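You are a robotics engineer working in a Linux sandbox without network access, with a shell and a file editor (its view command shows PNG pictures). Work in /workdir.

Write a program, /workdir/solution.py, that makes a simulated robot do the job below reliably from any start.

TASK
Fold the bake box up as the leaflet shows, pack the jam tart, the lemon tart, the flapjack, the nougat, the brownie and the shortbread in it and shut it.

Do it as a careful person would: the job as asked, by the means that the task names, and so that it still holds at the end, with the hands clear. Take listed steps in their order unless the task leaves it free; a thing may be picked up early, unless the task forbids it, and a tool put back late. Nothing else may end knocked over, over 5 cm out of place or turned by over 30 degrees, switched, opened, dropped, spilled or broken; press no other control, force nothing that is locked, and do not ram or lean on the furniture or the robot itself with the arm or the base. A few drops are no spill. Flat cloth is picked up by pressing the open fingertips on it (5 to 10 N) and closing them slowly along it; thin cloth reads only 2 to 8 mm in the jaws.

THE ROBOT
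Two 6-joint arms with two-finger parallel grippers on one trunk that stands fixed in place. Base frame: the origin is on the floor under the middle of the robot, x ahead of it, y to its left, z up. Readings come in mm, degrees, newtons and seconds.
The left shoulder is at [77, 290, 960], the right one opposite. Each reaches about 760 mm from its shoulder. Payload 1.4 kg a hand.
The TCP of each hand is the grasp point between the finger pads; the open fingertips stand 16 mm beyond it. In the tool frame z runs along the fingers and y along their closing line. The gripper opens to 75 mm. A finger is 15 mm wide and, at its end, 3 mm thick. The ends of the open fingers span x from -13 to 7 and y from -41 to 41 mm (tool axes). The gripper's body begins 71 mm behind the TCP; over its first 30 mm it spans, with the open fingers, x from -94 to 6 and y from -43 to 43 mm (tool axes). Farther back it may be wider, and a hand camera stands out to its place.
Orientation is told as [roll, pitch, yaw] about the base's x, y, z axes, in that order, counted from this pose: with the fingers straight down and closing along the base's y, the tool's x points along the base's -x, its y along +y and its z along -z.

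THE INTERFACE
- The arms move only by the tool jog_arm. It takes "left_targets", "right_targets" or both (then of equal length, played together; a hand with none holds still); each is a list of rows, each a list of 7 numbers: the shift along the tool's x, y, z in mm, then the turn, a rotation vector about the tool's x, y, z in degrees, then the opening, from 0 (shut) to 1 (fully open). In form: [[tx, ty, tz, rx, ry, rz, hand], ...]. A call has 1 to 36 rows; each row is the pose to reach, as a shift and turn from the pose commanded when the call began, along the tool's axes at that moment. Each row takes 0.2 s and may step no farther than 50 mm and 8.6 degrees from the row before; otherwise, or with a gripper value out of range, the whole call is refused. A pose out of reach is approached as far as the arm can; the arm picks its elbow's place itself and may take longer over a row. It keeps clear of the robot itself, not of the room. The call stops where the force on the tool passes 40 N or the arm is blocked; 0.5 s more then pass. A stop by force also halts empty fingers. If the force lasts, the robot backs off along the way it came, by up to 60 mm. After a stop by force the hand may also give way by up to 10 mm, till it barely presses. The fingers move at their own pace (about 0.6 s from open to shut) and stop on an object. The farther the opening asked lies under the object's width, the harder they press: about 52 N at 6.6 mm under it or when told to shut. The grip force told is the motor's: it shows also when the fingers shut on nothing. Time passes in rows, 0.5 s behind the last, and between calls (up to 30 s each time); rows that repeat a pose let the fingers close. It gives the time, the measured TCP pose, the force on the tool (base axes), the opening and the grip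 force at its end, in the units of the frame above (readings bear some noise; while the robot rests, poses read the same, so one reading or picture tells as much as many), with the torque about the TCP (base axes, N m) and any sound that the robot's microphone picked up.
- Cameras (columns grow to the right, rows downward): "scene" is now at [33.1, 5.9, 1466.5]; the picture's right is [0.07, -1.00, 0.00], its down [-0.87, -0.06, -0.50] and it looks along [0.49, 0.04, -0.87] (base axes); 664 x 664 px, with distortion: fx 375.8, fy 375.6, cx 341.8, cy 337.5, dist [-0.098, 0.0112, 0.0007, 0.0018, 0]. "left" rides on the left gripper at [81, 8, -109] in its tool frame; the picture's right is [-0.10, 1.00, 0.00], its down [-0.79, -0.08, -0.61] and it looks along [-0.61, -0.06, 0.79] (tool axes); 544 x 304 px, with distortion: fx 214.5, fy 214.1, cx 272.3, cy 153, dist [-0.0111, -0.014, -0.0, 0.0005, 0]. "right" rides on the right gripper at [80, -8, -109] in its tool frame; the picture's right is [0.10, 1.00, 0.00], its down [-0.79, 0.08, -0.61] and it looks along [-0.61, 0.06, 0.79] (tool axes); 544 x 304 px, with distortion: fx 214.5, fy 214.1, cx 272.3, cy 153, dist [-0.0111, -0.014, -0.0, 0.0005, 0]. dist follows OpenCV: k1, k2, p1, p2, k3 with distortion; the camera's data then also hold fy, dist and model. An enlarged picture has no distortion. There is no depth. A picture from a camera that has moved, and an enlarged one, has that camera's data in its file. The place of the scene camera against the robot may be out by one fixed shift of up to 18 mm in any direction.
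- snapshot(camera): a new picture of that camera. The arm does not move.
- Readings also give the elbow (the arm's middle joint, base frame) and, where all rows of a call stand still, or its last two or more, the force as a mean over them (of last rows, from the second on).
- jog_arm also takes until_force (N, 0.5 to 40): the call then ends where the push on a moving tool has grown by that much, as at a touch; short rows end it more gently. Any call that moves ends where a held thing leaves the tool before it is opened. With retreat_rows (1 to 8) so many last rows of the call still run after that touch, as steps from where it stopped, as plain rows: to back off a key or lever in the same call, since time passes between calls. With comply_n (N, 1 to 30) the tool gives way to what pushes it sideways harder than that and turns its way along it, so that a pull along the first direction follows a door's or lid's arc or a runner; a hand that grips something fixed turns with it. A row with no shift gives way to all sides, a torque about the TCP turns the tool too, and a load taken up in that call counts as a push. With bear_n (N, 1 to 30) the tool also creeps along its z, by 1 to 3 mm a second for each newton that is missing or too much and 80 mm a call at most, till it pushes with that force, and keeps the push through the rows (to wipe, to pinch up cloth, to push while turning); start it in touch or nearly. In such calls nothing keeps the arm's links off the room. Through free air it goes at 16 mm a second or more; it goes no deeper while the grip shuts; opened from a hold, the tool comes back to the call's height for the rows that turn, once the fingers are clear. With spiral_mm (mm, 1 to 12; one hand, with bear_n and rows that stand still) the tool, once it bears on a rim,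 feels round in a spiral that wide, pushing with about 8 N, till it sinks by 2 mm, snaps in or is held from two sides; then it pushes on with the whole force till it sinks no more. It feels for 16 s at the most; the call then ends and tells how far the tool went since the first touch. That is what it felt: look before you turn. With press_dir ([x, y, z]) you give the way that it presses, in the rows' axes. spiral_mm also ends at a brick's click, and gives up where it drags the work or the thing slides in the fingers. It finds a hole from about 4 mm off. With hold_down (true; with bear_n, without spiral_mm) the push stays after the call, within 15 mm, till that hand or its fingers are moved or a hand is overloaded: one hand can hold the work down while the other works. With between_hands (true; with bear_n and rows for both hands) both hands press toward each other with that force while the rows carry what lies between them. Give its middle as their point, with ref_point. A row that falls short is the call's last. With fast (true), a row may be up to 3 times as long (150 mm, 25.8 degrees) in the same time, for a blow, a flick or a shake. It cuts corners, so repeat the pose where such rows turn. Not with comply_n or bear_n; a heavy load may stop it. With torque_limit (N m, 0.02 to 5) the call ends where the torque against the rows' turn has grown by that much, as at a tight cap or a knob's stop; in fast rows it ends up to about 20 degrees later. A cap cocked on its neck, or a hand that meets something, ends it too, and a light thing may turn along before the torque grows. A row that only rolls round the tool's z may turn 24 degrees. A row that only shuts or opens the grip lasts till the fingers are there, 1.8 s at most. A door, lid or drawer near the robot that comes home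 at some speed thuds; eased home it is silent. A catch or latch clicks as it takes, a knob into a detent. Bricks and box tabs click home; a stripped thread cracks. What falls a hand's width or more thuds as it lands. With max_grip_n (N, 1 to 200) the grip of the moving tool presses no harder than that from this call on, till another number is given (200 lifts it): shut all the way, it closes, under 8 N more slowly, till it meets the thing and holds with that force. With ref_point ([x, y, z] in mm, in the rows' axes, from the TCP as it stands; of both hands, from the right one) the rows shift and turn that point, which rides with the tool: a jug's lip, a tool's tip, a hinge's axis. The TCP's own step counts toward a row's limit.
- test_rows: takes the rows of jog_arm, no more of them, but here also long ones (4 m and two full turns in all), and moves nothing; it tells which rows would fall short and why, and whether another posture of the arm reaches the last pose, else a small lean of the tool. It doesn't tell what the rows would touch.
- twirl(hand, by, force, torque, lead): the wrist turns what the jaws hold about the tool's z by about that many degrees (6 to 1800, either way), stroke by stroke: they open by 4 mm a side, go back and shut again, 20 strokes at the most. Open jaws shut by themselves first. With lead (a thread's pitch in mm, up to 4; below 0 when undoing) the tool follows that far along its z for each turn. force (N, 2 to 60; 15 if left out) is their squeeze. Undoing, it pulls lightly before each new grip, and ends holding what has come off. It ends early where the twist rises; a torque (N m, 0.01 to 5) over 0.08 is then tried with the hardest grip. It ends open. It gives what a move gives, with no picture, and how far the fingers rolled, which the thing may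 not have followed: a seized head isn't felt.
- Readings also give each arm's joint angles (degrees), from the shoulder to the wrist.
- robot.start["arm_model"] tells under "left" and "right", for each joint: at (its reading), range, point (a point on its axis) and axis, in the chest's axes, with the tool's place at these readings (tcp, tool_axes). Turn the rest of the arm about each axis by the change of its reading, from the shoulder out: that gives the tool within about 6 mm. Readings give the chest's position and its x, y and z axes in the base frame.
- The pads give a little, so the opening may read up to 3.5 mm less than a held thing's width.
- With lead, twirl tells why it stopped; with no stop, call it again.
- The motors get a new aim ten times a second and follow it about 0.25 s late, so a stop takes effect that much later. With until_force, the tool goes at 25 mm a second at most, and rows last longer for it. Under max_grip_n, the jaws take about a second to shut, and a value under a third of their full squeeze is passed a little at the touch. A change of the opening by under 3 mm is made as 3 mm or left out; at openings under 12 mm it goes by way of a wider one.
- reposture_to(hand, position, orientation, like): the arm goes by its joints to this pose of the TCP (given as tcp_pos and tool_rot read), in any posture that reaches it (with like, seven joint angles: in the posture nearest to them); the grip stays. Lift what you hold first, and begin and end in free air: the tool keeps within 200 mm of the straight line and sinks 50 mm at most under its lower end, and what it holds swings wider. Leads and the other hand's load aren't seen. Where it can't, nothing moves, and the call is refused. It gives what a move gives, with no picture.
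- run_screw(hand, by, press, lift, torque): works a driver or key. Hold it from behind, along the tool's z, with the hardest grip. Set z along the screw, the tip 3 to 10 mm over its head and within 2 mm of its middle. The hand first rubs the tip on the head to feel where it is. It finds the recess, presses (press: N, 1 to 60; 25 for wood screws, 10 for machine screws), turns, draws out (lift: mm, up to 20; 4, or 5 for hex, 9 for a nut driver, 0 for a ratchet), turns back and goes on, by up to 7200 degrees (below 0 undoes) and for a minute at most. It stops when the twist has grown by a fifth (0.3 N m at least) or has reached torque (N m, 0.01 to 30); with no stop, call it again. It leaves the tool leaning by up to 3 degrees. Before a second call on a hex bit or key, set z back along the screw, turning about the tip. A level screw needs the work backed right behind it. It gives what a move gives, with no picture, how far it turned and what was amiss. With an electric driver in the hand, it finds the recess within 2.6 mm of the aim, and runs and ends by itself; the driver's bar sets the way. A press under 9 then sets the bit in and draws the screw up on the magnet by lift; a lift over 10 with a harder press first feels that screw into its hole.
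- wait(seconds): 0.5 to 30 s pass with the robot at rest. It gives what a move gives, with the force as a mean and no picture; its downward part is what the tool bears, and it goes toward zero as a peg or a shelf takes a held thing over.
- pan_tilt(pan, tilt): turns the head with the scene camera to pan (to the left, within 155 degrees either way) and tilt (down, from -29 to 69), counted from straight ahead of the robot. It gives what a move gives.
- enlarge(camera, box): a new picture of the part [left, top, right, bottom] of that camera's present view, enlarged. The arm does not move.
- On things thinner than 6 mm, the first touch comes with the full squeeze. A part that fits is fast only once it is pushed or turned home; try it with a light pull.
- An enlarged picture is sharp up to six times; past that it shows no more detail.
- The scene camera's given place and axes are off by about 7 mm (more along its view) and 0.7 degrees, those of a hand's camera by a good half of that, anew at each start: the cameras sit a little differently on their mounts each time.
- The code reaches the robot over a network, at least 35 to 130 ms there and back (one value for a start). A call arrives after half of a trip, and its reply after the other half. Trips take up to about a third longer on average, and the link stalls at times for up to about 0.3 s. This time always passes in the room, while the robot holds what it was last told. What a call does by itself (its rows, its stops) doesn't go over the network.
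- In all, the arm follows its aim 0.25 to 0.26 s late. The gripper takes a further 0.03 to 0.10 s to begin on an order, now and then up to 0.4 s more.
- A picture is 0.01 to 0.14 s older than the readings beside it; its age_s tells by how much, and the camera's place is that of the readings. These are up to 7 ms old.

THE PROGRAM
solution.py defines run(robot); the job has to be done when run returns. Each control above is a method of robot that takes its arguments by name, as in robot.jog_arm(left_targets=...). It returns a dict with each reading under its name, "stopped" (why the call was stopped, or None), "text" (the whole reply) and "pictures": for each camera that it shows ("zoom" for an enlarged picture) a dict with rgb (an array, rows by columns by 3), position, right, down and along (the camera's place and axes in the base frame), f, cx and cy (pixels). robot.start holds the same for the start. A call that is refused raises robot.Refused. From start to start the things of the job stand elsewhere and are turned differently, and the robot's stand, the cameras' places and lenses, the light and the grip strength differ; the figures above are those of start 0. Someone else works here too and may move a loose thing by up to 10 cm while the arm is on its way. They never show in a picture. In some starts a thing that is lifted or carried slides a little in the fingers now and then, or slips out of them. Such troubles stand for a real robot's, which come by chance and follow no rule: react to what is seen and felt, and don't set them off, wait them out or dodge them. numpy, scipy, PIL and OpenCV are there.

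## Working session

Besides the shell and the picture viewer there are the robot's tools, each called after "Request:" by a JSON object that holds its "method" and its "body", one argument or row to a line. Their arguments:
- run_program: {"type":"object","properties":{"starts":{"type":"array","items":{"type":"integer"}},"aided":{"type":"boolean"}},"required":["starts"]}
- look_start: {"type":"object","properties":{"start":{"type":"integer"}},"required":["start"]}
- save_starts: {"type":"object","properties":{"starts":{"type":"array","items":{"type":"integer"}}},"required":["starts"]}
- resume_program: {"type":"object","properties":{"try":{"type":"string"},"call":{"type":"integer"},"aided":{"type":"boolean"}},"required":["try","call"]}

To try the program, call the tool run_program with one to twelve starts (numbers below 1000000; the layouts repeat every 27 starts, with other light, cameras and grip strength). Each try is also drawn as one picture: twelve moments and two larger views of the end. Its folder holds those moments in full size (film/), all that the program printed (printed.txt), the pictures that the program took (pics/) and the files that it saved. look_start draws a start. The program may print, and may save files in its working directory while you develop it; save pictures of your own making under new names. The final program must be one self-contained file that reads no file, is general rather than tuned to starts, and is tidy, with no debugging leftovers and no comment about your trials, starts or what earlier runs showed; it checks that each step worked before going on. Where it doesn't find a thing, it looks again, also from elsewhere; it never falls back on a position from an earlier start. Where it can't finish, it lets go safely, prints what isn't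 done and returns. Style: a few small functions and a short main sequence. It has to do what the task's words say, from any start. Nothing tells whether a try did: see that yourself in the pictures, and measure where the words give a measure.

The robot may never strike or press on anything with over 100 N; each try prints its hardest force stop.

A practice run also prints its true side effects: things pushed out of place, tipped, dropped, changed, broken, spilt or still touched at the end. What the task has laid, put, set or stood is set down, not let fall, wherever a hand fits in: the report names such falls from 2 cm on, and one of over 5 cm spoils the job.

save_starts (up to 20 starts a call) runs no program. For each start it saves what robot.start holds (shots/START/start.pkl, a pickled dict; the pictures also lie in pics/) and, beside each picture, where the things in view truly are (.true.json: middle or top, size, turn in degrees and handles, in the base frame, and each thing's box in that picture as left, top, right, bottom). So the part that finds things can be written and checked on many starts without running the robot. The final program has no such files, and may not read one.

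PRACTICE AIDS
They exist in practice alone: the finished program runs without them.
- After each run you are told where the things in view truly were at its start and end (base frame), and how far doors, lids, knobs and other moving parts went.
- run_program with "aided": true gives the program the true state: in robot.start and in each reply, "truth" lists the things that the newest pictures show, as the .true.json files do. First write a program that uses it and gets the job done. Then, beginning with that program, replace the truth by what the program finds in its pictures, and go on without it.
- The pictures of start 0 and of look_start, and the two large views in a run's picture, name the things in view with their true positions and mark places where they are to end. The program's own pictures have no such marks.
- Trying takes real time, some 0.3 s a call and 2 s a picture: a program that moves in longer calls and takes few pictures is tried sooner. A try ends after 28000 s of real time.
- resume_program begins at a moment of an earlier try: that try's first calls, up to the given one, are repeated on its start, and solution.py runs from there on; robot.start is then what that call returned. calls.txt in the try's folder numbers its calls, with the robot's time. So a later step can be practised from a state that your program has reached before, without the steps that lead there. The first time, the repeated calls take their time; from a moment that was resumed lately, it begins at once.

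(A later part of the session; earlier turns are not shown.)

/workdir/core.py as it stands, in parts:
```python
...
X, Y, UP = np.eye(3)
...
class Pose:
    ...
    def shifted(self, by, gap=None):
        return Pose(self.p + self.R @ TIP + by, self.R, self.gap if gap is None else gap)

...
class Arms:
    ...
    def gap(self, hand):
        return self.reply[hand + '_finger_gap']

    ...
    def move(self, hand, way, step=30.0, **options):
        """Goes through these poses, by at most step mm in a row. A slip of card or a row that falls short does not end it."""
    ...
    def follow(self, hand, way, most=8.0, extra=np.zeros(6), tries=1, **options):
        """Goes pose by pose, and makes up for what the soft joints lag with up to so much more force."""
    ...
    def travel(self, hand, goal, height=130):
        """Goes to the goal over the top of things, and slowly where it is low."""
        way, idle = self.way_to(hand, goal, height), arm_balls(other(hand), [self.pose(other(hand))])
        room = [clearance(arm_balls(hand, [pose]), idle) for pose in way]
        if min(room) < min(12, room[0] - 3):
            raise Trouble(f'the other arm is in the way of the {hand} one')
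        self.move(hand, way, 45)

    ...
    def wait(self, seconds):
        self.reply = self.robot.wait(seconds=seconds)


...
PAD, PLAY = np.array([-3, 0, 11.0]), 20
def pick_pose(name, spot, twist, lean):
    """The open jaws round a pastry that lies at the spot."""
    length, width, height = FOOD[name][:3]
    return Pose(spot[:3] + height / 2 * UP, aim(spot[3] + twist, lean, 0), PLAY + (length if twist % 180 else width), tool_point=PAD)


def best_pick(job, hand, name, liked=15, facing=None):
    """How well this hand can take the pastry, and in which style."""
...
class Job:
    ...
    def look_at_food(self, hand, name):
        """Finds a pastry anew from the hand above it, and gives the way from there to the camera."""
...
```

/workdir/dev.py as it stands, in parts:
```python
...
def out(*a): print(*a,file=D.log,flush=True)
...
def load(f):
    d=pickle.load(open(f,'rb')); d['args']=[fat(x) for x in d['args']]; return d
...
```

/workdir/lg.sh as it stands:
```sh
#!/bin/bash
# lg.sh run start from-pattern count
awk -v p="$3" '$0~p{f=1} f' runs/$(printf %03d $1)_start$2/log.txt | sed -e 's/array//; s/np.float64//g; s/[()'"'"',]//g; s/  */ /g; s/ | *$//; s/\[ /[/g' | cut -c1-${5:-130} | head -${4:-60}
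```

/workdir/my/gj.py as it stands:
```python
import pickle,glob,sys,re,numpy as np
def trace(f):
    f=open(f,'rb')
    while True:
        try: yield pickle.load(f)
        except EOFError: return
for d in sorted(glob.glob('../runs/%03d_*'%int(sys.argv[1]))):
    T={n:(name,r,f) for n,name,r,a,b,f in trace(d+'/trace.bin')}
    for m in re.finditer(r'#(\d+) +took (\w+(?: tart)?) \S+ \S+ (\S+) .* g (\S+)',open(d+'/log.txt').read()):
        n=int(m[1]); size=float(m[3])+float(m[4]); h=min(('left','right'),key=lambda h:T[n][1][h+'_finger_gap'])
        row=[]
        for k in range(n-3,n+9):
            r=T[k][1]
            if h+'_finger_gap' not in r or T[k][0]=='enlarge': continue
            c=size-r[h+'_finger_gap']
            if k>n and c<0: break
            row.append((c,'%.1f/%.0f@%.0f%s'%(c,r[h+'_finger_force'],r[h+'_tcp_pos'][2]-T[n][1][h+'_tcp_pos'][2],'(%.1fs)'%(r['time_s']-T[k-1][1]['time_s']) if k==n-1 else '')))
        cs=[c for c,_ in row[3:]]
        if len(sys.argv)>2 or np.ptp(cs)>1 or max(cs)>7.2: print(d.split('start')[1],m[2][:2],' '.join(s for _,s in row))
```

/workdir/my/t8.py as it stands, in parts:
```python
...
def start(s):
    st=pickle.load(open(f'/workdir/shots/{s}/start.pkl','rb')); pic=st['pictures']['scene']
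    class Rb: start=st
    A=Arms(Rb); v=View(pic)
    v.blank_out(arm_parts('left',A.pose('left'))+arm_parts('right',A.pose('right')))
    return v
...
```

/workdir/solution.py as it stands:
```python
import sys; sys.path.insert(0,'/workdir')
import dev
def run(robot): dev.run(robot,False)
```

```bash
cd /workdir/my; python3 gj.py 81 all; cat ../src/c_seefood.py | head -30
```

```text
164 ja -3.0/0@-0 -3.0/0@-0 7.0/6@-1(0.9s) 5.2/3@0 5.2/3@65 5.2/3@58 5.2/3@42 5.2/3@16 5.2/3@2
164 le -3.0/0@-0 4.8/2@0 4.8/2@0(0.8s) 4.8/3@0 4.8/3@61 4.8/3@45 4.8/2@23 4.8/2@6
164 fl -3.0/0@0 4.5/3@-0 4.5/3@0(0.8s) 4.5/3@0 4.5/3@78 4.5/4@71 4.5/4@53 4.5/3@30 4.5/3@13
164 no 4.2/0@0 4.2/0@0 9.0/6@0(0.8s) 9.0/7@0 9.0/7@70 9.0/6@55 9.0/6@30 9.0/7@16
164 br -3.0/0@-0 5.0/4@-0 5.0/5@0(0.7s) 5.0/4@0 5.0/5@74 5.0/5@55 5.0/4@34 5.0/4@17
164 sh -3.0/0@-2 5.2/4@0 5.2/4@0(0.8s) 5.2/4@0 5.2/4@72 5.2/4@55 5.2/4@32 5.2/4@16
165 ja -3.0/0@-0 -3.0/0@-0 4.4/3@-0(0.8s) 4.4/4@0 4.4/3@75
171 ja -3.0/0@0 -3.0/0@0 4.6/2@0(1.0s) 4.6/3@0 4.6/2@17
171 ja -3.0/0@0 4.6/2@0 4.6/3@0(0.7s) 4.6/3@0 4.6/2@65 4.6/2@48 4.6/2@25 4.6/2@9
171 le -2.7/0@0 5.1/2@0 5.1/4@0(0.8s) 5.1/4@0 5.1/4@65 5.1/3@49 5.1/3@27 5.1/3@14
171 fl -3.0/0@0 4.6/4@0 4.6/3@0(0.8s) 4.6/4@0 4.6/3@71 4.6/3@54 4.6/4@32 4.6/4@16
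171 no -2.9/0@-0 4.9/4@0 4.9/4@0(0.8s) 4.9/5@0 4.9/4@69 4.9/4@50 4.9/4@31 4.9/4@12
171 br -3.6/0@0 -3.6/0@0 3.9/3@0(0.8s) 3.9/3@0 3.9/3@64 3.9/4@50 3.9/3@27 3.9/4@10
171 sh -3.3/0@-0 6.3/5@0 6.3/5@0(0.8s) 6.3/5@0 6.3/5@66 6.3/5@53 6.3/5@28 6.3/5@12
175 ja -3.6/0@0 4.8/0@0 4.8/1@0(0.8s) 4.8/1@0 4.8/1@64 4.8/1@50 4.8/1@26 4.8/1@13
175 le -2.8/0@0 4.4/3@0 4.4/2@0(0.7s) 4.4/3@0 4.4/3@65 4.4/3@50 4.4/3@25 4.4/2@12
175 fl -3.2/0@0 -3.2/0@0 4.4/4@0(1.0s) 4.4/3@0 4.4/3@74 4.4/3@68 4.4/3@52 4.4/3@28 4.4/3@12
175 no -2.4/0@0 -2.4/0@0 4.0/3@-0(1.0s) 4.0/3@0 4.0/3@70 4.0/3@51 4.0/3@28 4.0/3@14
175 br -3.6/0@-2 -3.6/0@-2 4.0/3@0(0.9s) 4.0/3@0 4.0/3@67 4.0/3@49 4.0/3@28 4.0/3@10
175 sh -3.2/0@-0 -3.2/0@-0 4.4/3@0(0.9s) 4.4/3@0 4.4/3@62 4.4/3@48 4.4/3@23 4.4/3@7
176 ja -3.2/0@-0 -3.2/0@-0 4.2/3@0(1.1s) 4.2/3@0 4.2/3@70 4.2/3@59 4.2/3@45 4.2/3@31 4.2/3@11
176 le -3.0/0@-0 -3.0/0@-0 4.4/2@0(1.1s) 4.4/3@0 4.4/3@72 4.4/3@72 4.4/2@72
176 le -2.8/0@-0 -2.8/0@-0 4.8/4@0(0.8s) 4.8/3@0 4.8/4@8
176 le -3.0/0@0 -3.0/0@0 4.4/3@0(1.0s) 4.4/3@0 4.4/3@70 4.4/2@52 4.4/2@29 4.4/2@12
176 fl -3.2/1@1 3.8/3@0 3.8/3@0(0.9s) 3.8/3@0 3.8/3@71 3.8/3@53 3.8/2@32 3.8/2@16
176 no -3.2/0@0 -3.2/0@0 4.2/4@0(1.1s) 4.2/4@0 4.2/4@72 4.2/4@54 4.2/4@36 4.2/4@18
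176 br -2.6/0@-0 -2.6/0@-0 3.8/3@0(1.0s) 3.8/3@0 3.8/3@72 3.8/3@57 3.8/3@33 3.8/3@16
176 sh -3.0/0@-0 -3.0/0@-0 4.4/4@0(0.8s) 4.4/3@0 4.4/4@72 4.4/4@55 4.4/3@33 4.4/3@17
179 ja -3.0/0@0 4.6/3@0 4.6/3@0(0.8s) 4.6/2@0 4.6/3@68 4.6/2@51 4.6/3@28 4.6/3@14
179 le -3.0/0@-0 4.6/2@-0 4.6/3@0(0.8s) 4.6/3@0 4.6/3@70 4.6/3@52 4.6/3@33 4.6/2@16
179 fl -3.0/0@-0 -3.0/0@-0 4.6/4@-0(0.8s) 4.6/3@0 4.6/3@69 4.6/3@52 4.6/3@30 4.6/4@15
179 no -2.9/0@-1 5.4/5@0 5.4/5@0(0.8s) 5.4/4@0 5.4/5@68 5.4/5@50 5.4/5@30 5.4/5@13
179 br -3.1/0@-0 -3.1/0@-0 3.7/2@-0(0.8s) 3.4/3@0 3.4/4@66 3.4/3@50 3.4/3@27 3.4/3@12
179 sh -2.8/0@-0 -2.8/0@-0 4.5/3@0(1.0s) 4.5/3@0 4.5/3@69 4.5/3@52 4.5/3@29 4.5/3@13
181 ja 4.3/0@-2 7.2/1@0 8.2/1@0(1.3s) 8.2/1@0 8.2/1@68 8.2/1@53 8.2/1@29 8.2/1@14
181 le -2.9/0@0 4.1/1@0 4.1/2@0(0.8s) 4.1/2@0 4.3/1@69 4.3/1@53 4.3/1@27 4.3/1@12
181 fl -2.9/0@-0 -2.9/0@-0 4.3/4@0(1.0s) 4.3/4@0 4.3/4@61 4.3/4@45 4.3/3@21 4.3/4@6
181 no -3.4/0@-0 -3.4/0@-0 4.0/3@0(0.8s) 4.0/2@0 4.0/3@66 4.0/4@50 4.0/3@26 4.0/3@10
181 br -3.0/0@0 4.6/4@0 4.6/4@0(0.8s) 4.6/5@0 4.6/4@62 4.6/4@46 4.6/4@23 4.6/4@8
181 sh -2.6/0@-0 5.4/4@-0 5.4/4@-0(0.8s) 5.4/4@0 5.4/4@64 5.4/4@48 5.4/5@24 5.4/4@8
183 ja -3.0/0@0 4.6/2@0 4.6/3@0(0.8s) 4.6/2@0 4.6/3@59 4.6/2@40 4.6/2@18 4.6/2@-0
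183 le -2.8/0@-0 5.4/3@0 5.4/3@0(0.8s) 5.4/2@0 5.4/2@58 5.4/2@41 5.4/2@16 5.4/2@2
183 fl -2.5/0@0 4.9/3@0 4.9/4@0(0.8s) 4.9/4@0 4.9/3@70 4.9/4@53 4.9/4@30 4.9/3@12
183 no -3.0/0@0 5.4/5@0 5.4/4@0(0.8s) 5.4/4@0 5.4/4@69 5.4/4@52 5.4/5@26 5.4/4@12
183 br -3.4/0@-0 4.1/3@0 4.1/3@0(0.8s) 4.1/3@0 4.1/3@73 4.1/2@54 4.1/3@33 4.1/2@17
183 sh -2.9/0@-0 -2.9/0@-0 4.6/3@0(1.0s) 4.6/3@0 4.6/3@67 4.6/3@56 4.6/3@34 4.6/3@19
184 ja -3.0/0@0 4.6/2@0 4.6/2@0(0.7s) 4.6/2@0 4.6/2@64 4.6/2@47 4.6/2@23 4.6/3@8
184 le -3.0/0@-1 -3.0/0@-1 4.6/2@0(0.8s) 4.6/2@0 4.6/2@4
184 le -2.6/0@0 4.9/2@0 4.9/2@-0(0.8s) 4.9/3@0 4.9/2@59 4.9/3@41 4.9/2@19 4.9/3@2
184 fl -3.0/0@-0 4.4/3@0 4.6/3@0(0.8s) 4.6/3@0 4.6/3@59
184 fl -3.0/0@-2 4.4/3@0 4.6/3@0(0.7s) 4.6/2@0 4.6/2@64 4.6/3@49 4.6/3@26 4.6/3@11
184 no -2.6/0@-1 -2.6/0@-1 3.9/2@0(0.9s) 3.9/3@0 3.9/2@68 3.9/2@51 3.9/2@29 3.9/3@14
184 br -3.3/0@-2 4.7/4@0 4.7/4@0(0.8s) 4.7/3@0 4.7/4@68 4.7/4@49 4.7/4@27 4.7/3@13
184 sh -3.1/0@-0 -3.1/0@-0 4.4/3@0(1.0s) 4.4/2@0 4.4/2@66 4.4/3@49 4.4/3@27 4.4/2@12
185 ja -2.7/0@-1 4.9/0@0 4.6/1@0(0.8s) 4.8/2@0 4.8/1@65 4.8/2@46 4.8/1@23 4.8/2@8
185 le -3.2/0@-0 5.5/3@-0 5.5/4@0(0.8s) 5.5/4@0 5.5/4@68 5.5/3@51 5.5/3@27 5.5/3@12
186 ja -2.9/0@0 -2.9/0@0 4.6/2@-0(0.9s) 4.6/2@0 4.6/3@68 4.6/3@50 4.6/3@25 4.6/3@10
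186 le -3.2/0@-0 -3.2/0@-0 4.3/3@0(0.8s) 4.3/2@0 4.3/2@67 4.3/2@50 4.3/3@26 4.3/3@11
186 fl -2.7/0@-0 6.0/5@0 6.0/5@0(0.8s) 6.0/6@0 6.0/6@64 6.0/5@47 6.0/5@24 6.0/6@8
186 no -2.6/0@0 -2.6/0@0 3.8/3@0(1.0s) 3.8/3@0 3.8/4@67 3.8/3@50 3.8/4@28 3.8/3@13
186 br -3.2/0@0 4.7/4@0 4.7/4@0(0.8s) 4.7/5@0 4.7/5@63 4.7/5@46 4.7/5@23 4.7/4@7
186 sh -3.0/0@-0 -3.0/0@-0 4.3/4@0(1.0s) 4.3/3@0 4.3/3@69 4.3/4@51 4.3/3@27 4.3/4@14
188 ja 4.5/0@0 4.5/0@0 7.9/3@0(0.8s) 7.9/2@0 7.9/2@1
188 ja -2.6/0@1 6.0/2@0 6.0/3@0(0.8s) 6.0/3@0 6.0/3@71 6.0/3@62 6.0/3@46 6.0/2@22 6.0/3@6
188 le -3.0/0@-0 -3.0/0@-0 4.5/3@0(1.0s) 4.5/2@0 4.5/3@82 4.5/2@67 4.5/3@48 4.5/2@27 4.5/3@12
188 fl -2.6/0@-0 6.4/7@0 6.4/7@0(0.8s) 6.4/7@0 6.4/7@69 6.4/7@66 6.4/6@48 6.4/7@24 6.4/7@8
188 no -3.4/0@0 -3.4/0@0 4.0/3@0(1.2s) 4.0/4@0 4.0/3@65 4.0/3@48 4.0/3@24 4.0/4@10
188 br -3.2/0@-0 5.5/6@0 5.5/6@0(0.8s) 5.5/6@0 5.5/6@65 5.5/6@48 5.5/7@25 5.5/6@10
188 sh -3.1/0@-0 6.5/6@0 6.5/6@0(0.8s) 6.5/6@0 6.5/6@65 6.5/6@50 6.5/6@25 6.5/6@10


class Pastry(NamedTuple):
    length: float
    width: float
    height: float
    colour: tuple
    slot: tuple


FOOD = {'jam tart': Pastry(42, 41, 17, (159, 4, 20), (-52, 29)), 'lemon tart': Pastry(42, 41, 17, (231, 189, 13), (52, 29)),
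        'flapjack': Pastry(42, 36, 18, (182, 125, 34), (-52, -27)), 'nougat': Pastry(40, 30, 20, (226, 136, 148), (0, 30)),
        'brownie': Pastry(38, 38, 20, (94, 52, 19), (52, -27)), 'shortbread': Pastry(44, 28, 17, (219, 186, 120), (1, -26))}
TRAY, WOOD = TABLE + 4, np.array([201, 162, 106])


def balanced(view):
    """The view with its colours as logarithms, in the light in which the table's wood has its usual colour."""
    view, colours = copy.copy(view), view.colours(level_grid((450, 0, TABLE), 350, 10)[14:-14])
    warm = np.vstack([colours[colours[..., 0] > 1.25 * colours[..., 2] + 9], WOOD])
    light = np.percentile(warm[warm[:, 0] > 0.6 * np.percentile(warm[:, 0], 93)], 58, axis=0) / WOOD
    view.rgb = np.log(view.rgb / light + 40).astype('f4')
    return view


def unlikeness(shades, name):
    """How far these shades are from a pastry's colour; red against green tells most. The tarts' fillings may shine."""
    tones, offs = np.array([[0.23, 1, 0], [0.23, -1, 1], [0.23, 0, -1]]), []
    for shine in (-10, 0, 25, 55) if 'tart' in name else [0]:
        own = np.log(np.clip(np.add(FOOD[name].colour, shine), 0, 255) + 40) @ tones
```

```bash
cd /workdir/my; python3 gj.py 79 all; cat exp_grip.py
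```

```text
135 ja -0.7/0@0 -0.7/0@0 3.8/1@0(1.9s) 3.8/2@0 3.8/2@83 3.8/2@67 3.8/2@49 3.8/2@28 3.8/2@12
135 le 0.3/0@1 0.3/0@0 3.9/2@0(1.1s) 3.9/2@0 3.9/2@69 3.9/2@52 3.9/2@27 3.9/2@13
135 fl -0.2/0@2 -0.2/0@-0 3.4/2@0(1.1s) 3.4/2@0 3.4/2@68 3.4/2@51 3.4/4@28 3.4/3@13
135 no 0.2/1@-0 0.0/1@-0 0.7/2@0(1.0s) 2.4/11@0 5.3/6@68 5.5/6@50 5.5/6@30 5.5/5@14
135 br 0.1/1@-1 0.1/1@-0 5.5/6@0(1.3s) 5.5/6@0 5.5/6@72 5.5/6@52 5.5/6@29 5.5/7@12
135 sh -0.2/0@-0 -0.2/0@-1 4.7/4@0(1.6s) 4.7/4@0 4.7/3@63 4.7/4@48 4.7/4@25 4.7/4@9
136 ja -0.9/0@1 -0.9/0@-1 5.8/6@0(1.2s) 6.2/4@0 6.2/4@67 6.2/4@49 6.2/4@30 6.2/4@11
136 le -0.6/0@-1 -0.6/0@-1 6.2/5@-0(1.6s) 6.2/5@0 6.2/5@62 6.2/5@47 6.2/5@27 6.2/5@12
136 fl -1.8/0@-0 -1.8/0@-0 5.5/4@0(1.0s) 5.2/4@0 5.2/4@69 5.2/4@52 5.2/4@29 5.2/5@13
136 no 0.0/0@1 0.0/0@0 4.2/3@-0(1.2s) 4.2/3@0 4.2/3@67 4.2/4@53 4.2/4@27 4.2/4@13
136 br -0.1/0@-1 -0.1/0@0 4.7/5@0(1.3s) 4.7/4@0 4.7/4@69 4.7/4@51 4.7/4@29 4.7/4@13
136 sh -0.8/0@-2 -0.8/0@-2 4.6/4@0(1.6s) 4.6/3@0 4.6/4@67 4.6/3@50 4.6/4@27 4.6/3@6
139 ja -1.7/0@2 -1.7/0@0 4.1/9@-0(1.0s) 5.5/4@0 5.5/3@77 5.5/3@67 5.5/4@53 5.5/4@31 5.5/3@16
139 le 1.0/1@3 0.7/1@0 4.6/2@0(0.8s) 4.6/2@0 4.6/2@68 4.6/2@51 4.6/2@30 4.6/1@13
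139 fl 0.2/1@2 0.2/1@1 5.3/4@0(1.5s) 5.3/4@0 5.3/4@76 5.3/4@69 5.3/3@52 5.3/4@28 5.3/3@13
139 no -1.0/0@2 -1.0/0@0 4.0/16@0(1.7s) 6.4/5@0 6.4/6@70 6.4/6@53 6.4/6@28 6.4/6@11
141 ja -1.0/0@-0 -1.0/0@0 6.0/5@0(1.0s) 6.0/4@0 6.0/4@69 6.0/4@51 6.0/4@31 6.0/4@15
141 le 0.0/0@-1 0.0/0@-1 4.2/3@0(1.0s) 4.2/2@0 4.2/3@63 4.2/2@45 4.2/3@25 4.2/3@11
141 fl -1.0/0@2 -1.0/0@-0 2.8/2@0(1.0s) 2.8/2@0 2.8/2@70 2.8/2@56 2.8/2@32 2.8/2@17
141 no -0.5/0@0 -0.5/0@-0 3.0/2@0(1.0s) 3.0/2@0 3.0/2@67 3.0/3@54 3.0/2@29 3.0/3@18
141 br 0.8/0@0 0.5/1@-0 5.5/5@0(1.3s) 5.5/6@0 5.5/5@65 5.5/5@54 5.5/5@27 5.5/5@13
141 sh -1.0/0@-1 -1.0/0@-0 2.8/2@0(1.0s) 2.8/1@0 2.8/1@65 2.8/2@51 2.8/2@26 2.8/2@11
142 ja 0.4/0@-1 0.4/0@-1 4.2/2@0(1.0s) 4.2/2@0 4.2/2@63 4.2/1@50 4.2/2@25 4.2/2@11
142 le 0.4/1@-2 0.4/1@-0 4.2/2@-0(1.3s) 4.2/3@0 4.2/3@63 4.2/3@48 4.2/3@26 4.2/2@10
142 fl 0.7/1@3 0.7/1@0 5.2/4@0(1.3s) 5.2/4@0 5.2/4@72 5.2/4@50 5.2/4@28 5.2/4@13
142 no 0.0/2@-4 0.3/0@-0 4.2/3@-0(1.1s) 4.2/4@0 4.2/3@64 4.2/4@50 4.2/3@26 4.2/3@9
142 br -0.1/0@-2 -0.1/1@0 3.4/3@0(0.9s) 3.4/2@0 3.4/2@70 3.4/2@50 3.4/3@28 3.4/3@11
142 br -0.7/0@-1 -0.7/0@0 38.0/19@0(2.9s) 38.0/19@0 38.0/19@0 22.0/0@-1
142 br 0.6/0@-1 0.6/0@-2 38.0/44@0(2.7s) 38.0/44@0 38.0/44@0 22.0/0@0
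142 br 0.2/0@0 0.2/0@-0 38.0/36@1(2.8s) 38.0/36@0 38.0/36@0 22.0/0@-4
143 ja 0.0/0@-1 0.0/0@0 3.6/1@0(0.8s) 3.6/2@0 3.6/2@66 3.6/2@50 3.6/2@27 3.6/1@12
143 le -0.2/0@-0 -0.2/0@-1 3.4/2@0(1.0s) 3.4/3@0 33.4/0@69 42.0/39@68 26.0/0@68 26.0/0@68
143 le -0.9/0@0 -0.9/0@-0 2.7/2@0(1.0s) 2.7/2@0 2.7/1@62 2.7/2@47 2.7/1@24 2.7/1@9
143 fl -0.9/0@3 -0.9/0@0 4.8/5@-0(1.0s) 5.0/4@0 5.0/4@68 5.0/5@68 5.0/4@50 5.0/4@28 5.0/5@11
143 no -1.0/0@1 -1.0/0@-0 2.6/2@-0(1.0s) 2.6/2@0 2.6/2@66 2.6/2@53 2.6/3@29 2.6/2@14
143 br -0.2/0@0 -0.2/0@0 3.2/3@0(1.0s) 3.2/3@0 3.2/2@68 3.2/2@51 3.2/2@27 3.2/3@13
143 sh -0.1/1@-2 0.1/1@-1 4.7/4@0(1.5s) 4.7/4@0 4.7/4@64 4.7/4@50 4.7/4@27 4.7/4@12
145 ja -1.5/0@0 -1.5/0@0 3.9/1@0(1.2s) 8.0/6@0 8.0/6@72 8.0/6@68 8.0/6@51 8.0/6@28 8.0/6@13
145 le -0.1/0@1 -0.1/0@0 6.9/6@0(1.6s) 6.9/5@0 6.9/5@67 6.9/5@50 6.9/5@26 6.9/5@12
145 fl 0.0/1@0 0.1/0@0 5.3/3@0(1.3s) 5.3/3@0 5.3/3@68 5.3/4@52 5.3/3@28 5.3/4@13
145 no -1.0/0@-1 -1.0/0@-1 5.3/8@0(1.1s) 6.0/5@0 6.0/4@69 6.0/4@53 6.0/5@30 6.0/4@12
145 br -0.1/0@1 -0.1/0@0 3.6/2@0(1.2s) 3.6/2@0 3.6/2@69 3.6/2@53 3.6/2@30 3.6/2@15
145 sh -0.2/0@-0 -0.2/1@-0 8.4/8@-0(1.9s) 12.2/16@0 12.5/6@69 12.5/6@54 12.5/7@28 12.5/6@15 2.6/0@61
147 ja -1.9/0@2 -1.9/0@0 5.2/4@0(1.0s) 5.3/4@0 5.3/4@71 5.3/4@65 5.3/4@47 5.3/4@25 5.3/4@8
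147 le 0.9/1@1 0.7/1@-1 3.4/3@-0(0.8s) 3.4/2@0 3.4/2@60 3.4/2@49 3.4/2@23 3.4/3@8
147 fl -0.6/0@1 -0.6/0@-0 2.9/2@0(0.9s) 2.9/2@0 2.9/2@65 2.9/2@50 2.9/3@26 2.9/3@10
147 no -1.0/0@1 -1.0/0@0 2.6/2@0(1.0s) 2.6/2@0 2.6/1@71 2.6/2@51 2.6/2@30 2.6/3@15
147 br 0.6/2@0 0.6/2@0 0.6/2@0(0.8s) 0.6/3@0 0.6/2@68 0.6/3@53 0.6/2@30 0.6/2@14
147 br -2.0/0@4 0.9/0@0 38.0/0@0(2.8s) 38.0/0@0 38.0/0@0 22.0/0@-1
151 ja -0.8/0@0 -0.8/0@0 5.6/8@0(1.0s) 6.4/4@0 6.4/4@71 6.4/4@68 6.4/4@49 6.4/4@27 6.4/4@13
151 le 0.8/1@2 0.8/0@-0 5.0/3@0(1.3s) 5.0/3@0 5.0/2@70 5.0/3@48 5.0/2@28 5.0/3@13
151 fl 0.4/3@1 0.8/1@0 6.0/4@0(1.5s) 6.0/4@0 6.0/5@70 6.0/5@49 6.0/4@28 6.0/4@12
151 no 0.2/0@1 0.2/0@0 4.0/2@0(1.1s) 4.0/3@0 4.0/3@71 4.0/2@53 4.0/2@31 4.0/2@15
151 br 0.8/0@1 -2.0/0@-0 3.2/2@0(0.7s) 3.2/2@0 3.2/2@67 3.2/2@50 3.2/2@30 3.2/2@13
151 sh -1.6/0@0 -1.6/0@-2 6.0/20@-0(1.7s) 7.0/6@0 7.0/6@63 7.0/7@46 7.0/7@24 7.0/7@9
153 ja 0.2/0@-1 0.2/0@0 3.9/2@0(1.0s) 3.5/2@0 3.5/2@60 3.5/2@44 3.5/2@21 3.5/2@5
153 le -0.2/0@2 -0.2/0@0 6.5/7@0(1.4s) 6.9/5@0 6.9/5@68 6.9/5@48 6.9/5@25 6.9/5@10
153 fl -1.7/0@-1 -1.7/0@-0 5.4/5@0(0.9s) 5.4/5@0 5.4/5@67 5.4/5@50 5.4/4@27 5.4/4@11
153 no -1.8/0@-2 -1.8/0@-0 4.9/6@0(0.9s) 5.2/4@0 5.2/4@62 5.2/5@44 5.2/4@23 5.2/4@6
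153 br -0.1/1@-0 -0.1/1@0 3.2/3@0(1.2s) 3.2/3@0 3.2/3@71 3.2/4@52 3.2/3@31 3.2/4@14
153 sh -1.5/0@1 -1.5/0@0 4.8/3@0(1.0s) 4.8/3@0 4.8/3@69 4.8/3@52 4.8/4@29 4.8/3@12
156 ja -0.8/0@-1 -0.8/0@-0 6.7/5@0(1.7s) 6.7/6@0 6.7/6@55 6.7/6@38 6.7/6@15 6.7/6@-0
156 le -0.1/0@3 -0.1/0@-0 6.0/5@0(1.0s) 6.0/4@0 6.0/4@56 6.0/4@41 6.0/4@16 6.0/4@2
156 fl -0.5/0@0 -0.5/0@0 3.1/2@0(1.0s) 3.1/2@0 3.1/2@70 3.1/2@55 3.1/2@30 3.1/2@17
156 no -0.3/1@0 -0.3/0@0 4.4/4@0(1.5s) 4.4/5@0 4.4/5@72 4.4/5@55 4.4/5@29 4.4/4@15
156 br 0.6/1@1 0.6/0@0 4.2/4@0(1.1s) 4.2/4@0 4.2/3@72 4.2/4@56 4.2/4@32 4.2/4@18
156 sh 0.1/1@1 0.1/1@0 5.1/4@0(1.5s) 5.1/4@0 5.1/4@73 5.1/4@58 5.1/4@35 5.1/3@19
160 ja -1.6/0@1 -1.6/0@0 5.2/5@0(1.0s) 5.6/3@0 5.6/4@61 5.6/3@44 5.6/3@22 5.6/3@5
160 le -1.8/0@-6 -1.8/0@-4 4.2/9@1(1.1s) 5.4/3@0 5.4/3@56 5.4/3@41 5.4/3@18 5.4/3@3
160 fl -0.8/1@0 -0.8/0@0 3.8/3@0(1.8s) 3.8/2@0 3.8/2@66 3.8/3@50 3.8/2@27 3.8/3@12
160 no 0.0/0@-1 0.0/0@-1 3.6/2@0(0.8s) 3.6/2@0 3.6/2@64 3.6/2@47 3.6/3@26 3.6/2@9
160 br 0.5/3@-0 0.4/2@0 3.2/2@0(0.9s) 3.2/2@0 3.2/2@68 3.2/2@73 3.2/2@54 3.2/2@34 3.2/2@18
160 sh 0.1/0@-1 0.1/0@-1 3.6/3@-0(0.9s) 3.6/2@0 3.6/2@62 3.6/2@46 3.6/2@23 3.6/2@8
import sys; sys.path.insert(0,'/workdir')
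import dev,core
from core import *
def trial(job,name):
    arms=job.arms; hand='right'; lean=15
    above = pick_pose(name, job.food[name], *best_pick(job, hand, name, lean)[1]).shifted(50 * UP, 75)
    arms.travel(hand, above)
    sight = job.look_at_food(hand, name)
    style = best_pick(job, hand, name, lean, above.R)[1]
    pose = pick_pose(name, job.food[name], *style)
    lag = arms.follow(hand, [pose.shifted(35 * UP), pose.shifted(22 * UP)], 3)
    arms.follow(hand, [pose.shifted(-11 * UP)], 3, lag)
    higher = np.clip(arms.pose(hand).p[2] - pose.p[2] + 5, -6, 14)
    pose = pose.shifted(higher * sight / max(sight[2], 0.35) - 1.5 * UP); size=pose.gap-PLAY
    s=lambda: '%.1f/%.0f'%(size-arms.gap(hand),arms.reply[hand+'_finger_force'])
    arms.follow(hand,[pose],3,lag); rows=[]
    for i in range(7):
        r=[]
        arms.follow(hand,[pose.shifted(0*UP,size+3+i)],3,lag,max_grip_n=200); r.append('%.1f'%(size+3+i-arms.gap(hand)))
        arms.follow(hand,[pose.shifted(0*UP,size-4.5)],3,lag); r.append(s())
        arms.follow(hand,[pose.shifted(25*UP,size-4.5)],3,lag); r.append(s())
        arms.follow(hand,[pose.shifted(-3*UP,size-4.5)],3,lag); r.append(s())
        rows.append(' '.join(r))
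    dev.out(name[:2],' | '.join(rows))
    arms.move(hand,[pose,pose,pose.shifted(60*UP)],10)
def steps(job):
    yield get_ready,
    for n in ('shortbread','brownie','jam tart'): yield trial,n
def run(robot): dev.run(robot,False,steps)
```

```bash
cd /workdir; ls runs/081_start175 | grep -v -E "pkl|state" ; cat runs/081_start175/printed.txt | head; for d in runs/080_*; do echo $d; grep -E "^(sh|br|ja) " $d/log.txt; done; python3 - <<'E'
import json,glob
f=glob.glob('shots/*/pics/*scene*.true.json')[0]
for t in json.load(open(f)) if isinstance(json.load(open(f)),list) else json.load(open(f)).get('things',[]):
    if 'tart' in t['name']: print(t)
E
```

```text
calls.txt
film
film.png
log.txt
pics
printed.txt
solution.py
trace.bin
Not done from this step on: shut (the lid does not stay folded)
runs/080_start145
sh 0.1 5.4/3 5.4/3 5.4/3 | 0.4 4.0/2 4.0/2 4.0/2 | 0.0 5.4/4 5.4/3 5.5/3 | 0.4 4.1/2 4.1/2 4.1/2 | 0.0 5.4/3 5.4/3 5.4/3 | 0.3 4.0/2 4.1/2 4.0/3 | -0.1 5.6/4 5.6/4 5.6/4
br 0.3 5.9/5 5.9/6 5.9/5 | -0.1 4.3/3 4.3/3 4.3/3 | 0.4 3.8/3 3.8/2 3.8/2 | -0.1 4.4/3 4.4/2 4.3/3 | 0.3 3.8/3 3.8/3 3.8/3 | -0.1 4.4/3 4.4/4 4.4/3 | 0.4 3.8/3 3.8/2 4.0/2
ja 0.1 5.3/3 5.5/3 5.5/2 | 0.4 4.3/0 4.1/1 4.2/1 | 0.2 3.6/0 4.5/0 4.5/0 | -0.4 4.5/0 4.5/0 4.3/0 | 0.6 4.5/0 4.5/0 4.5/0 | 0.4 4.5/0 4.5/0 4.5/0 | 0.5 4.5/0 4.5/0 4.5/0
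runs/080_start151
sh -0.2 4.0/5 4.0/4 4.0/4 | 0.0 4.2/4 4.2/4 4.2/5 | 0.2 4.8/6 4.6/5 4.8/6 | -0.4 4.0/5 4.0/4 4.0/4 | 0.0 4.2/5 4.2/5 4.2/5 | 0.2 4.8/6 4.8/6 4.8/7 | -0.2 4.2/4 4.2/4 4.2/5
br 0.2 5.4/5 5.4/4 5.4/4 | 0.4 4.0/3 4.0/3 4.0/3 | 0.0 4.8/3 4.8/3 4.8/3 | -0.2 4.2/3 4.4/3 4.4/4 | 0.2 5.8/5 5.8/5 6.0/4 | 0.0 4.4/3 4.4/3 4.4/4 | 0.2 6.0/5 6.0/5 6.0/5
ja 0.0 4.8/3 4.8/3 5.0/2 | 0.0 4.6/3 4.6/2 4.6/2 | -0.4 4.2/2 4.2/2 4.4/1 | 0.4 6.0/4 6.0/4 6.0/3 | -0.2 4.6/2 4.6/2 4.6/1 | -0.4 4.4/1 4.4/2 4.4/2 | 0.2 4.4/0 4.4/0 4.4/0
runs/080_start86
sh 0.1 5.2/3 5.2/3 5.2/4 | 0.2 5.2/3 5.2/3 5.2/3 | 0.4 5.6/3 5.6/4 5.6/3 | -0.5 4.0/0 4.6/0 4.6/0 | 0.5 4.6/0 4.6/0 4.6/0 | 0.5 4.7/0 4.7/0 4.7/0 | -0.4 4.7/0 4.7/0 4.7/0
br -0.1 4.3/3 4.3/3 4.3/4 | 0.2 5.0/4 5.0/4 5.0/4 | 0.2 5.4/4 5.4/4 5.4/4 | 0.5 5.4/4 5.4/4 5.4/4 | 0.5 5.5/5 5.5/5 5.5/5 | -0.4 5.5/5 5.5/4 5.5/5 | -0.4 5.9/5 5.9/5 5.9/5
ja 0.5 6.6/4 4.9/3 4.9/2 | -0.1 4.6/2 4.6/2 4.8/2 | -0.4 5.4/3 5.4/3 5.4/2 | 0.6 5.3/3 5.3/3 5.4/3 | 0.4 6.1/3 6.1/4 6.1/3 | 0.0 5.3/3 4.4/0 4.4/0 | 0.5 5.4/2 5.4/2 5.3/3
{'name': 'jam tart', 'centre': [296.0, -145.0, 752.0], 'size': [42.0, 41.0, 17.0], 'yaw': -26.0, 'tilt': 0, 'foot_top_z': [744.0, 761.0], 'box': [427, 371, 447, 390]}
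{'name': 'lemon tart', 'centre': [361.0, -185.0, 752.0], 'size': [42.0, 41.0, 17.0], 'yaw': -38.0, 'tilt': 0, 'foot_top_z': [744.0, 761.0], 'box': [447, 347, 466, 365]}
```

```bash
cd /workdir; ./lg.sh 81 175 'pack' 14; ./lg.sh 81 181 'pack' 20;  ./lg.sh 81 176 'pack' 48; cat my/rl.py
```

```text
1762 #741 04:40 == pack jam tart
1762 #742 food55 sh[2 1 -1] no[1 -1 -3] fl[1 0 0] le[3 -1 0] ja[3 -1 0] br[0 1 -89]
1762 #742 picks [21 right]
1762 #742 plan 11 -> 24 [40. -40. 0.] left right side 1 0
1778 #746 slid | [405 89 -4 1] g 2.4 f 14
1787 #752 s56 0.85 [-1 0 0] !BW=26 !LID=0 !LF=60
1787 #752 plan 22 right 0 15 None
1793 #755 food57 ja[-6 -3 0]
1797 #758 felt 0.3
1802 #763 STOP stopped in row 1 right hand: the held thing left the tool; the commanded pose is now the | g 37.2 f 0
1803 #765 took jam tart - - 4.8 | g 37.2 f 1
1812 #770 put | g 37.2 f 1
1822 #774 food58 sh[2 1 -1] no[1 -1 -3] fl[1 0 0] ja[-2 -1 0] le[3 -1 0] br[0 1 -89]
1822 #774 04:41 == pack lemon tart
1505 #648 04:34 == pack jam tart
1505 #649 food50 sh[7 2 4] no[-2 1 -1] fl[-2 0 2] br[-1 1 88] le[-1 0 0] ja[-5 0 0]
1505 #649 picks [18 left 20 right]
1505 #649 plan 4 -> 11 [-20. -40. 10.] left right side 1 0
1521 #653 slid | RS 90 [357 148 11 0] g 2.6 f 14
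1529 #659 s51 0.88 [0 1 0]
1529 #659 plan 9 right 90 20 None
1536 #662 food52 ja[-5 -3 0]
1539 #665 felt 0.8
 TEXT stopped in row 1 right hand: the held thing left the tool; the commanded pose is now the measured one
1544 #670 STOP stopped in row 1 right hand: the held thing left the tool; the commanded pose is now the | g 36.5 f 5
1547 #673 STOP stopped in row 1 right hand: the held thing left the tool; the commanded pose is now the | g 34.8 f 1
1550 #675 took jam tart - - 8.2 | g 33.8 f 1
1559 #680 put | g 33.8 f 1
1570 #684 food53 sh[-2 0 -1] no[-2 1 -1] le[-1 0 0] br[-1 1 88] fl[-2 1 -3] ja[-4 -2 0]
1570 #684 04:36 == pack lemon tart
1570 #685 food54 sh[-2 0 -1] no[-2 1 -1] le[-1 0 0] br[-1 1 88] fl[-2 0 2]
1570 #685 picks [18 left 20 right]
1570 #685 plan 4 -> 22 [20. 80. -30.] left right side 1 0
1585 #689 slid | [376 224 -18 1] g 2.6 f 12
1540 #626 04:35 == pack jam tart
1540 #627 food49 sh[4 0 0] no[5 2 3] le[4 0 0] fl[14 -5 1] ja[2 -1 0] br[4 0 -3]
1540 #627 picks [17 right]
1540 #627 plan -18 -> 23 [0. -140. -20.] left right side 1 0
1561 #631 slid | [320 94 -44 0] g 2.6 f 14
1571 #637 s50 0.89 [2 0 0]
1571 #637 plan 23 right 180 20 None
1578 #640 food51 ja[-4 -4 0]
1582 #643 felt -1.4
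1588 #649 took jam tart - - 4.2 | g 37.8 f 3
1600 #655 put | g 37.8 f 3
1611 #658 food52 sh[4 0 0] fl[2 1 1] le[4 0 0] no[5 2 -2] ja[-3 -3 0] br[4 0 2]
1611 #658 04:36 == pack lemon tart
1611 #659 food53 sh[4 0 0] fl[2 1 1] no[3 0 -2] le[4 0 0] br[4 0 -3]
1611 #659 picks [9 left 22 right]
1611 #659 plan 18 right 180 15 None
1619 #662 food54 le[-2 -3 0]
1622 #665 felt -1.2
1628 #671 took lemon tart - - 4.4 | g 37.6 f 3
 TEXT stopped in row 10 right hand: the held thing left the tool; the commanded pose is now the measured one
1636 #673 STOP stopped in row 10 right hand: the held thing left the tool; the commanded pose is now th | g 37.6 f 3
1636 #673 TROUBLE the right arm was stopped: stopped in row 10 right hand: the held thing left the tool; the commanded pose is now
1646 #682 s55 0.88 [1 0 0]
1646 #682 04:37 == pack lemon tart
1646 #683 food56 sh[4 0 5] fl[2 1 1] no[3 0 -2] br[4 0 2] le[-2 1 0]
1646 #683 picks [22 left 22 right]
1646 #683 plan 25 left 0 15 None
1657 #686 food57 le[0 -2 0]
1660 #689 felt 2.8
1666 #695 took lemon tart - - 4.8 | g 37.2 f 3
 TEXT stopped in row 1 left hand: the held thing left the tool; the commanded pose is now the measured one
1667 #696 STOP stopped in row 1 left hand: the held thing left the tool; the commanded pose is now the | g 37.2 f 4
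1667 #696 TROUBLE the left arm was stopped: stopped in row 1 left hand: the held thing left the tool; the commanded pose is now th
1679 #705 s58 0.88 [1 0 0]
1679 #705 04:37 == pack lemon tart
1679 #706 food59 sh[4 0 0] fl[2 1 1] no[3 0 -2] le[-2 1 0] br[2 0 -3]
1679 #706 picks [22 left 22 right]
1679 #706 plan 25 left 0 15 None
1689 #709 food60 le[0 -2 0]
1693 #712 felt 1.9
1699 #718 took lemon tart - - 4.4 | g 37.6 f 3
1705 #723 put | g 37.6 f 2
1714 #726 food61 le[4 2 0] sh[4 0 0] fl[2 1 1] no[3 0 -2] br[2 0 -3]
1714 #726 04:38 == pack flapjack
1714 #727 food62 sh[4 0 5] fl[3 1 6] no[5 2 -2] br[4 0 2]
1714 #727 picks [19 right]
1714 #727 plan -6 -> 18 [60. 0. 0.] left right side -1 0
1732 #731 slid | RS 90 [383 94 -45 0] g 2.4 f 28
import sys; sys.path.insert(0,'/workdir')
from dev import *
def trace(run,s):
    f=open('/workdir/runs/%03d_start%d/trace.bin'%(run,s),'rb'); an={}; rd={}
    while not os.path.exists('/workdir/runs/%03d_start%d/fixed.state'%(run,s)): run-=1
    zero=pickle.load(open('/workdir/runs/%03d_start%d/fixed.state'%(run,s),'rb'))['zero']
    off=pickle.load(open(sorted(glob.glob('/workdir/runs/%03d_start%d/0*.state'%(run,s)))[0],'rb'))['off']
    while True:
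        try: n,name,r,a,true,food=pickle.load(f)
        except EOFError: return
        an.update(a); rd.update(r); A=Arms.__new__(Arms); A.reply=rd; A.zero=zero
        yield n,name,A,Box(true[:3]+off,an),true,food
def tips(A,h,box,name='front wall'):
    p=A.pose(h); J=Jaws(box,name,1,0,0); t=sorted([((J.foot-p.finger(k))@J.out,p.finger(k)[2]-TABLE) for k in(1,-1)])
    return np.array(t).ravel(), np.degrees(np.arcsin(p.R[:,2]@-J.out))
if __name__=='__main__':
    run,s,a,b=map(int,sys.argv[1:5]); h=sys.argv[5]; step=int(sys.argv[6]) if len(sys.argv)>6 else 1
    for n,name,A,box,true,food in trace(run,s):
        if a<=n<=b and name=='jog_arm' and (n%step==0 or A.reply['stopped']):
            t,tilt=tips(A,h,box)
            print(n,'o %.0f,%.0f i %.0f,%.0f'%tuple(t),'t%.0f f%.0f'%(tilt,A.reply[h+'_finger_force']),'|',*('%.0f'%box.angles[k] for k in('front wall','wall top','inner wall')),*([np.round(A.reply[h+'_force'])] if len(sys.argv)>7 else []),'S'*bool(A.reply['stopped']))
```

```bash
cd /workdir; for r in 076 079 081; do echo $r; for d in runs/${r}_*; do awk '/== pack/{f=1} /== shut/{f=0} f' $d/log.txt | grep -E "^[0-9 ]+#[0-9]+ STOP stopped" | sed -E 's/.*(#[0-9]+) STOP stopped in (row [0-9]+).*(g [0-9.]+ f [0-9]+)/\1 \2 \3/' | tr '\n' ';' | sed "s/^/ ${d##*start}: /"; done; echo; done
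cat > my/exp_grip2.py <<'E'
import sys; sys.path.insert(0,'/workdir')
import dev,core,os
from core import *
START=int(os.getcwd().split('start')[-1]) if 'start' in os.getcwd() else None
M={'a':(1.5,[1,None]),'b':(1,[1,None]),'c':(200,[2.2,-.9,-4]),'d':(2.5,[1,-4]),'e':(2.5,[2.2,-.9,-4]),'f':(5,[2,-4])}
def trial(job,name,m):
    arms=job.arms; hand='right'; lean=15
    above = pick_pose(name, job.food[name], *best_pick(job, hand, name, lean)[1]).shifted(50 * UP, 75)
    arms.travel(hand, above,80)
    sight = job.look_at_food(hand, name)
    style = best_pick(job, hand, name, lean, above.R)[1]
    pose = pick_pose(name, job.food[name], *style)
    lag = arms.follow(hand, [pose.shifted(35 * UP), pose.shifted(22 * UP)], 3)
    arms.follow(hand, [pose.shifted(-11 * UP)], 3, lag)
    higher = np.clip(arms.pose(hand).p[2] - pose.p[2] + 5, -6, 14)
    pose = pose.shifted(higher * sight / max(sight[2], 0.35) - 1.5 * UP); size=pose.gap-PLAY
    arms.follow(hand,[pose,pose],3,lag); rows=[]; F,seq=M[m]
    def grip(d,**k):
        arms.reply=job.robot.jog_arm(right_targets=[[0,0,0,0,0,0,0 if d is None else (size+d)/75]],**k)
        return s()+'!'*bool(arms.reply['stopped'])
    s=lambda: '%.1f/%.1f'%(size-arms.gap(hand),arms.reply[hand+'_finger_force'])
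    for i in range(12):
        grip(seq[0]+(i*.37)%1-.5,max_grip_n=200)
        r=[grip(d if d is None else d+(i*.37)%1-.5,max_grip_n=F) for d in seq[1:]]
        arms.wait(.7); r.append(s()); rows.append(' '.join(r))
    dev.out('R',m,name[:2],' | '.join(rows))
    arms.move(hand,[pose,pose,pose.shifted(60*UP)],10,max_grip_n=200)
def steps(job):
    yield get_ready,
    k=int(abs(job.robot.start['right_tcp_pos'][0])*10)
    for i,n in enumerate(FOOD): yield trial,n,list(M)[(i+k)%len(M)]
def run(robot): dev.run(robot,False,steps)
E
cp my/exp_grip2.py solution.py
```

```text
076
 104: #792 row 8 g 0.0 f 11; 132: #770 row 3 g 65.7 f 0; 38: #700 row 8 g 15.9 f 0; 57: #737 row 7 g 0.0 f 37;
079
 143: #605 row 12 g 8.6 f 0;
081
 164: #634 row 1 g 37.2 f 2;#667 row 1 g 37.5 f 3;#691 row 1 g 33.5 f 6;#716 row 1 g 33.0 f 4;#739 row 1 g 38.8 f 4; 165: #690 row 14 g 37.6 f 3; 171: #662 row 2 g 37.4 f 2;#683 row 1 g 37.4 f 2;#716 row 1 g 36.9 f 2;#749 row 1 g 37.4 f 4;#782 row 1 g 35.1 f 4;#826 row 1 g 37.7 f 5; 175: #763 row 1 g 37.2 f 0;#796 row 1 g 37.6 f 3; 176: #673 row 10 g 37.6 f 3;#696 row 1 g 37.2 f 4;#746 row 1 g 39.2 f 1;#749 row 1 g 32.2 f 3; 179: #592 row 1 g 37.4 f 3;#615 row 1 g 37.4 f 2;#659 row 1 g 34.6 f 5; 181: #670 row 1 g 36.5 f 5;#673 row 1 g 34.8 f 1;#727 row 1 g 37.9 f 1;#792 row 1 g 33.4 f 4;#815 row 1 g 38.6 f 4; 183: #647 row 1 g 37.4 f 2;#670 row 1 g 36.6 f 3;#693 row 1 g 37.1 f 3;#716 row 1 g 34.6 f 5;#749 row 1 g 33.9 f 3; 184: #648 row 1 g 37.4 f 2;#673 row 1 g 37.4 f 2;#694 row 1 g 37.1 f 2;#717 row 1 g 37.6 f 3;#720 row 6 g 37.4 f 3;#741 row 1 g 37.6 f 3;#795 row 1 g 33.3 f 4; 185: #692 row 1 g 37.1 f 0;#715 row 1 g 36.5 f 3; 186: #629 row 1 g 36.0 f 5;#673 row 1 g 33.3 f 4; 188: #647 row 1 g 34.1 f 2;#670 row 1 g 36.0 f 2;#716 row 1 g 35.6 f 7;#761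 row 1 g 32.5 f 6;#784 row 1 g 37.5 f 6;
```

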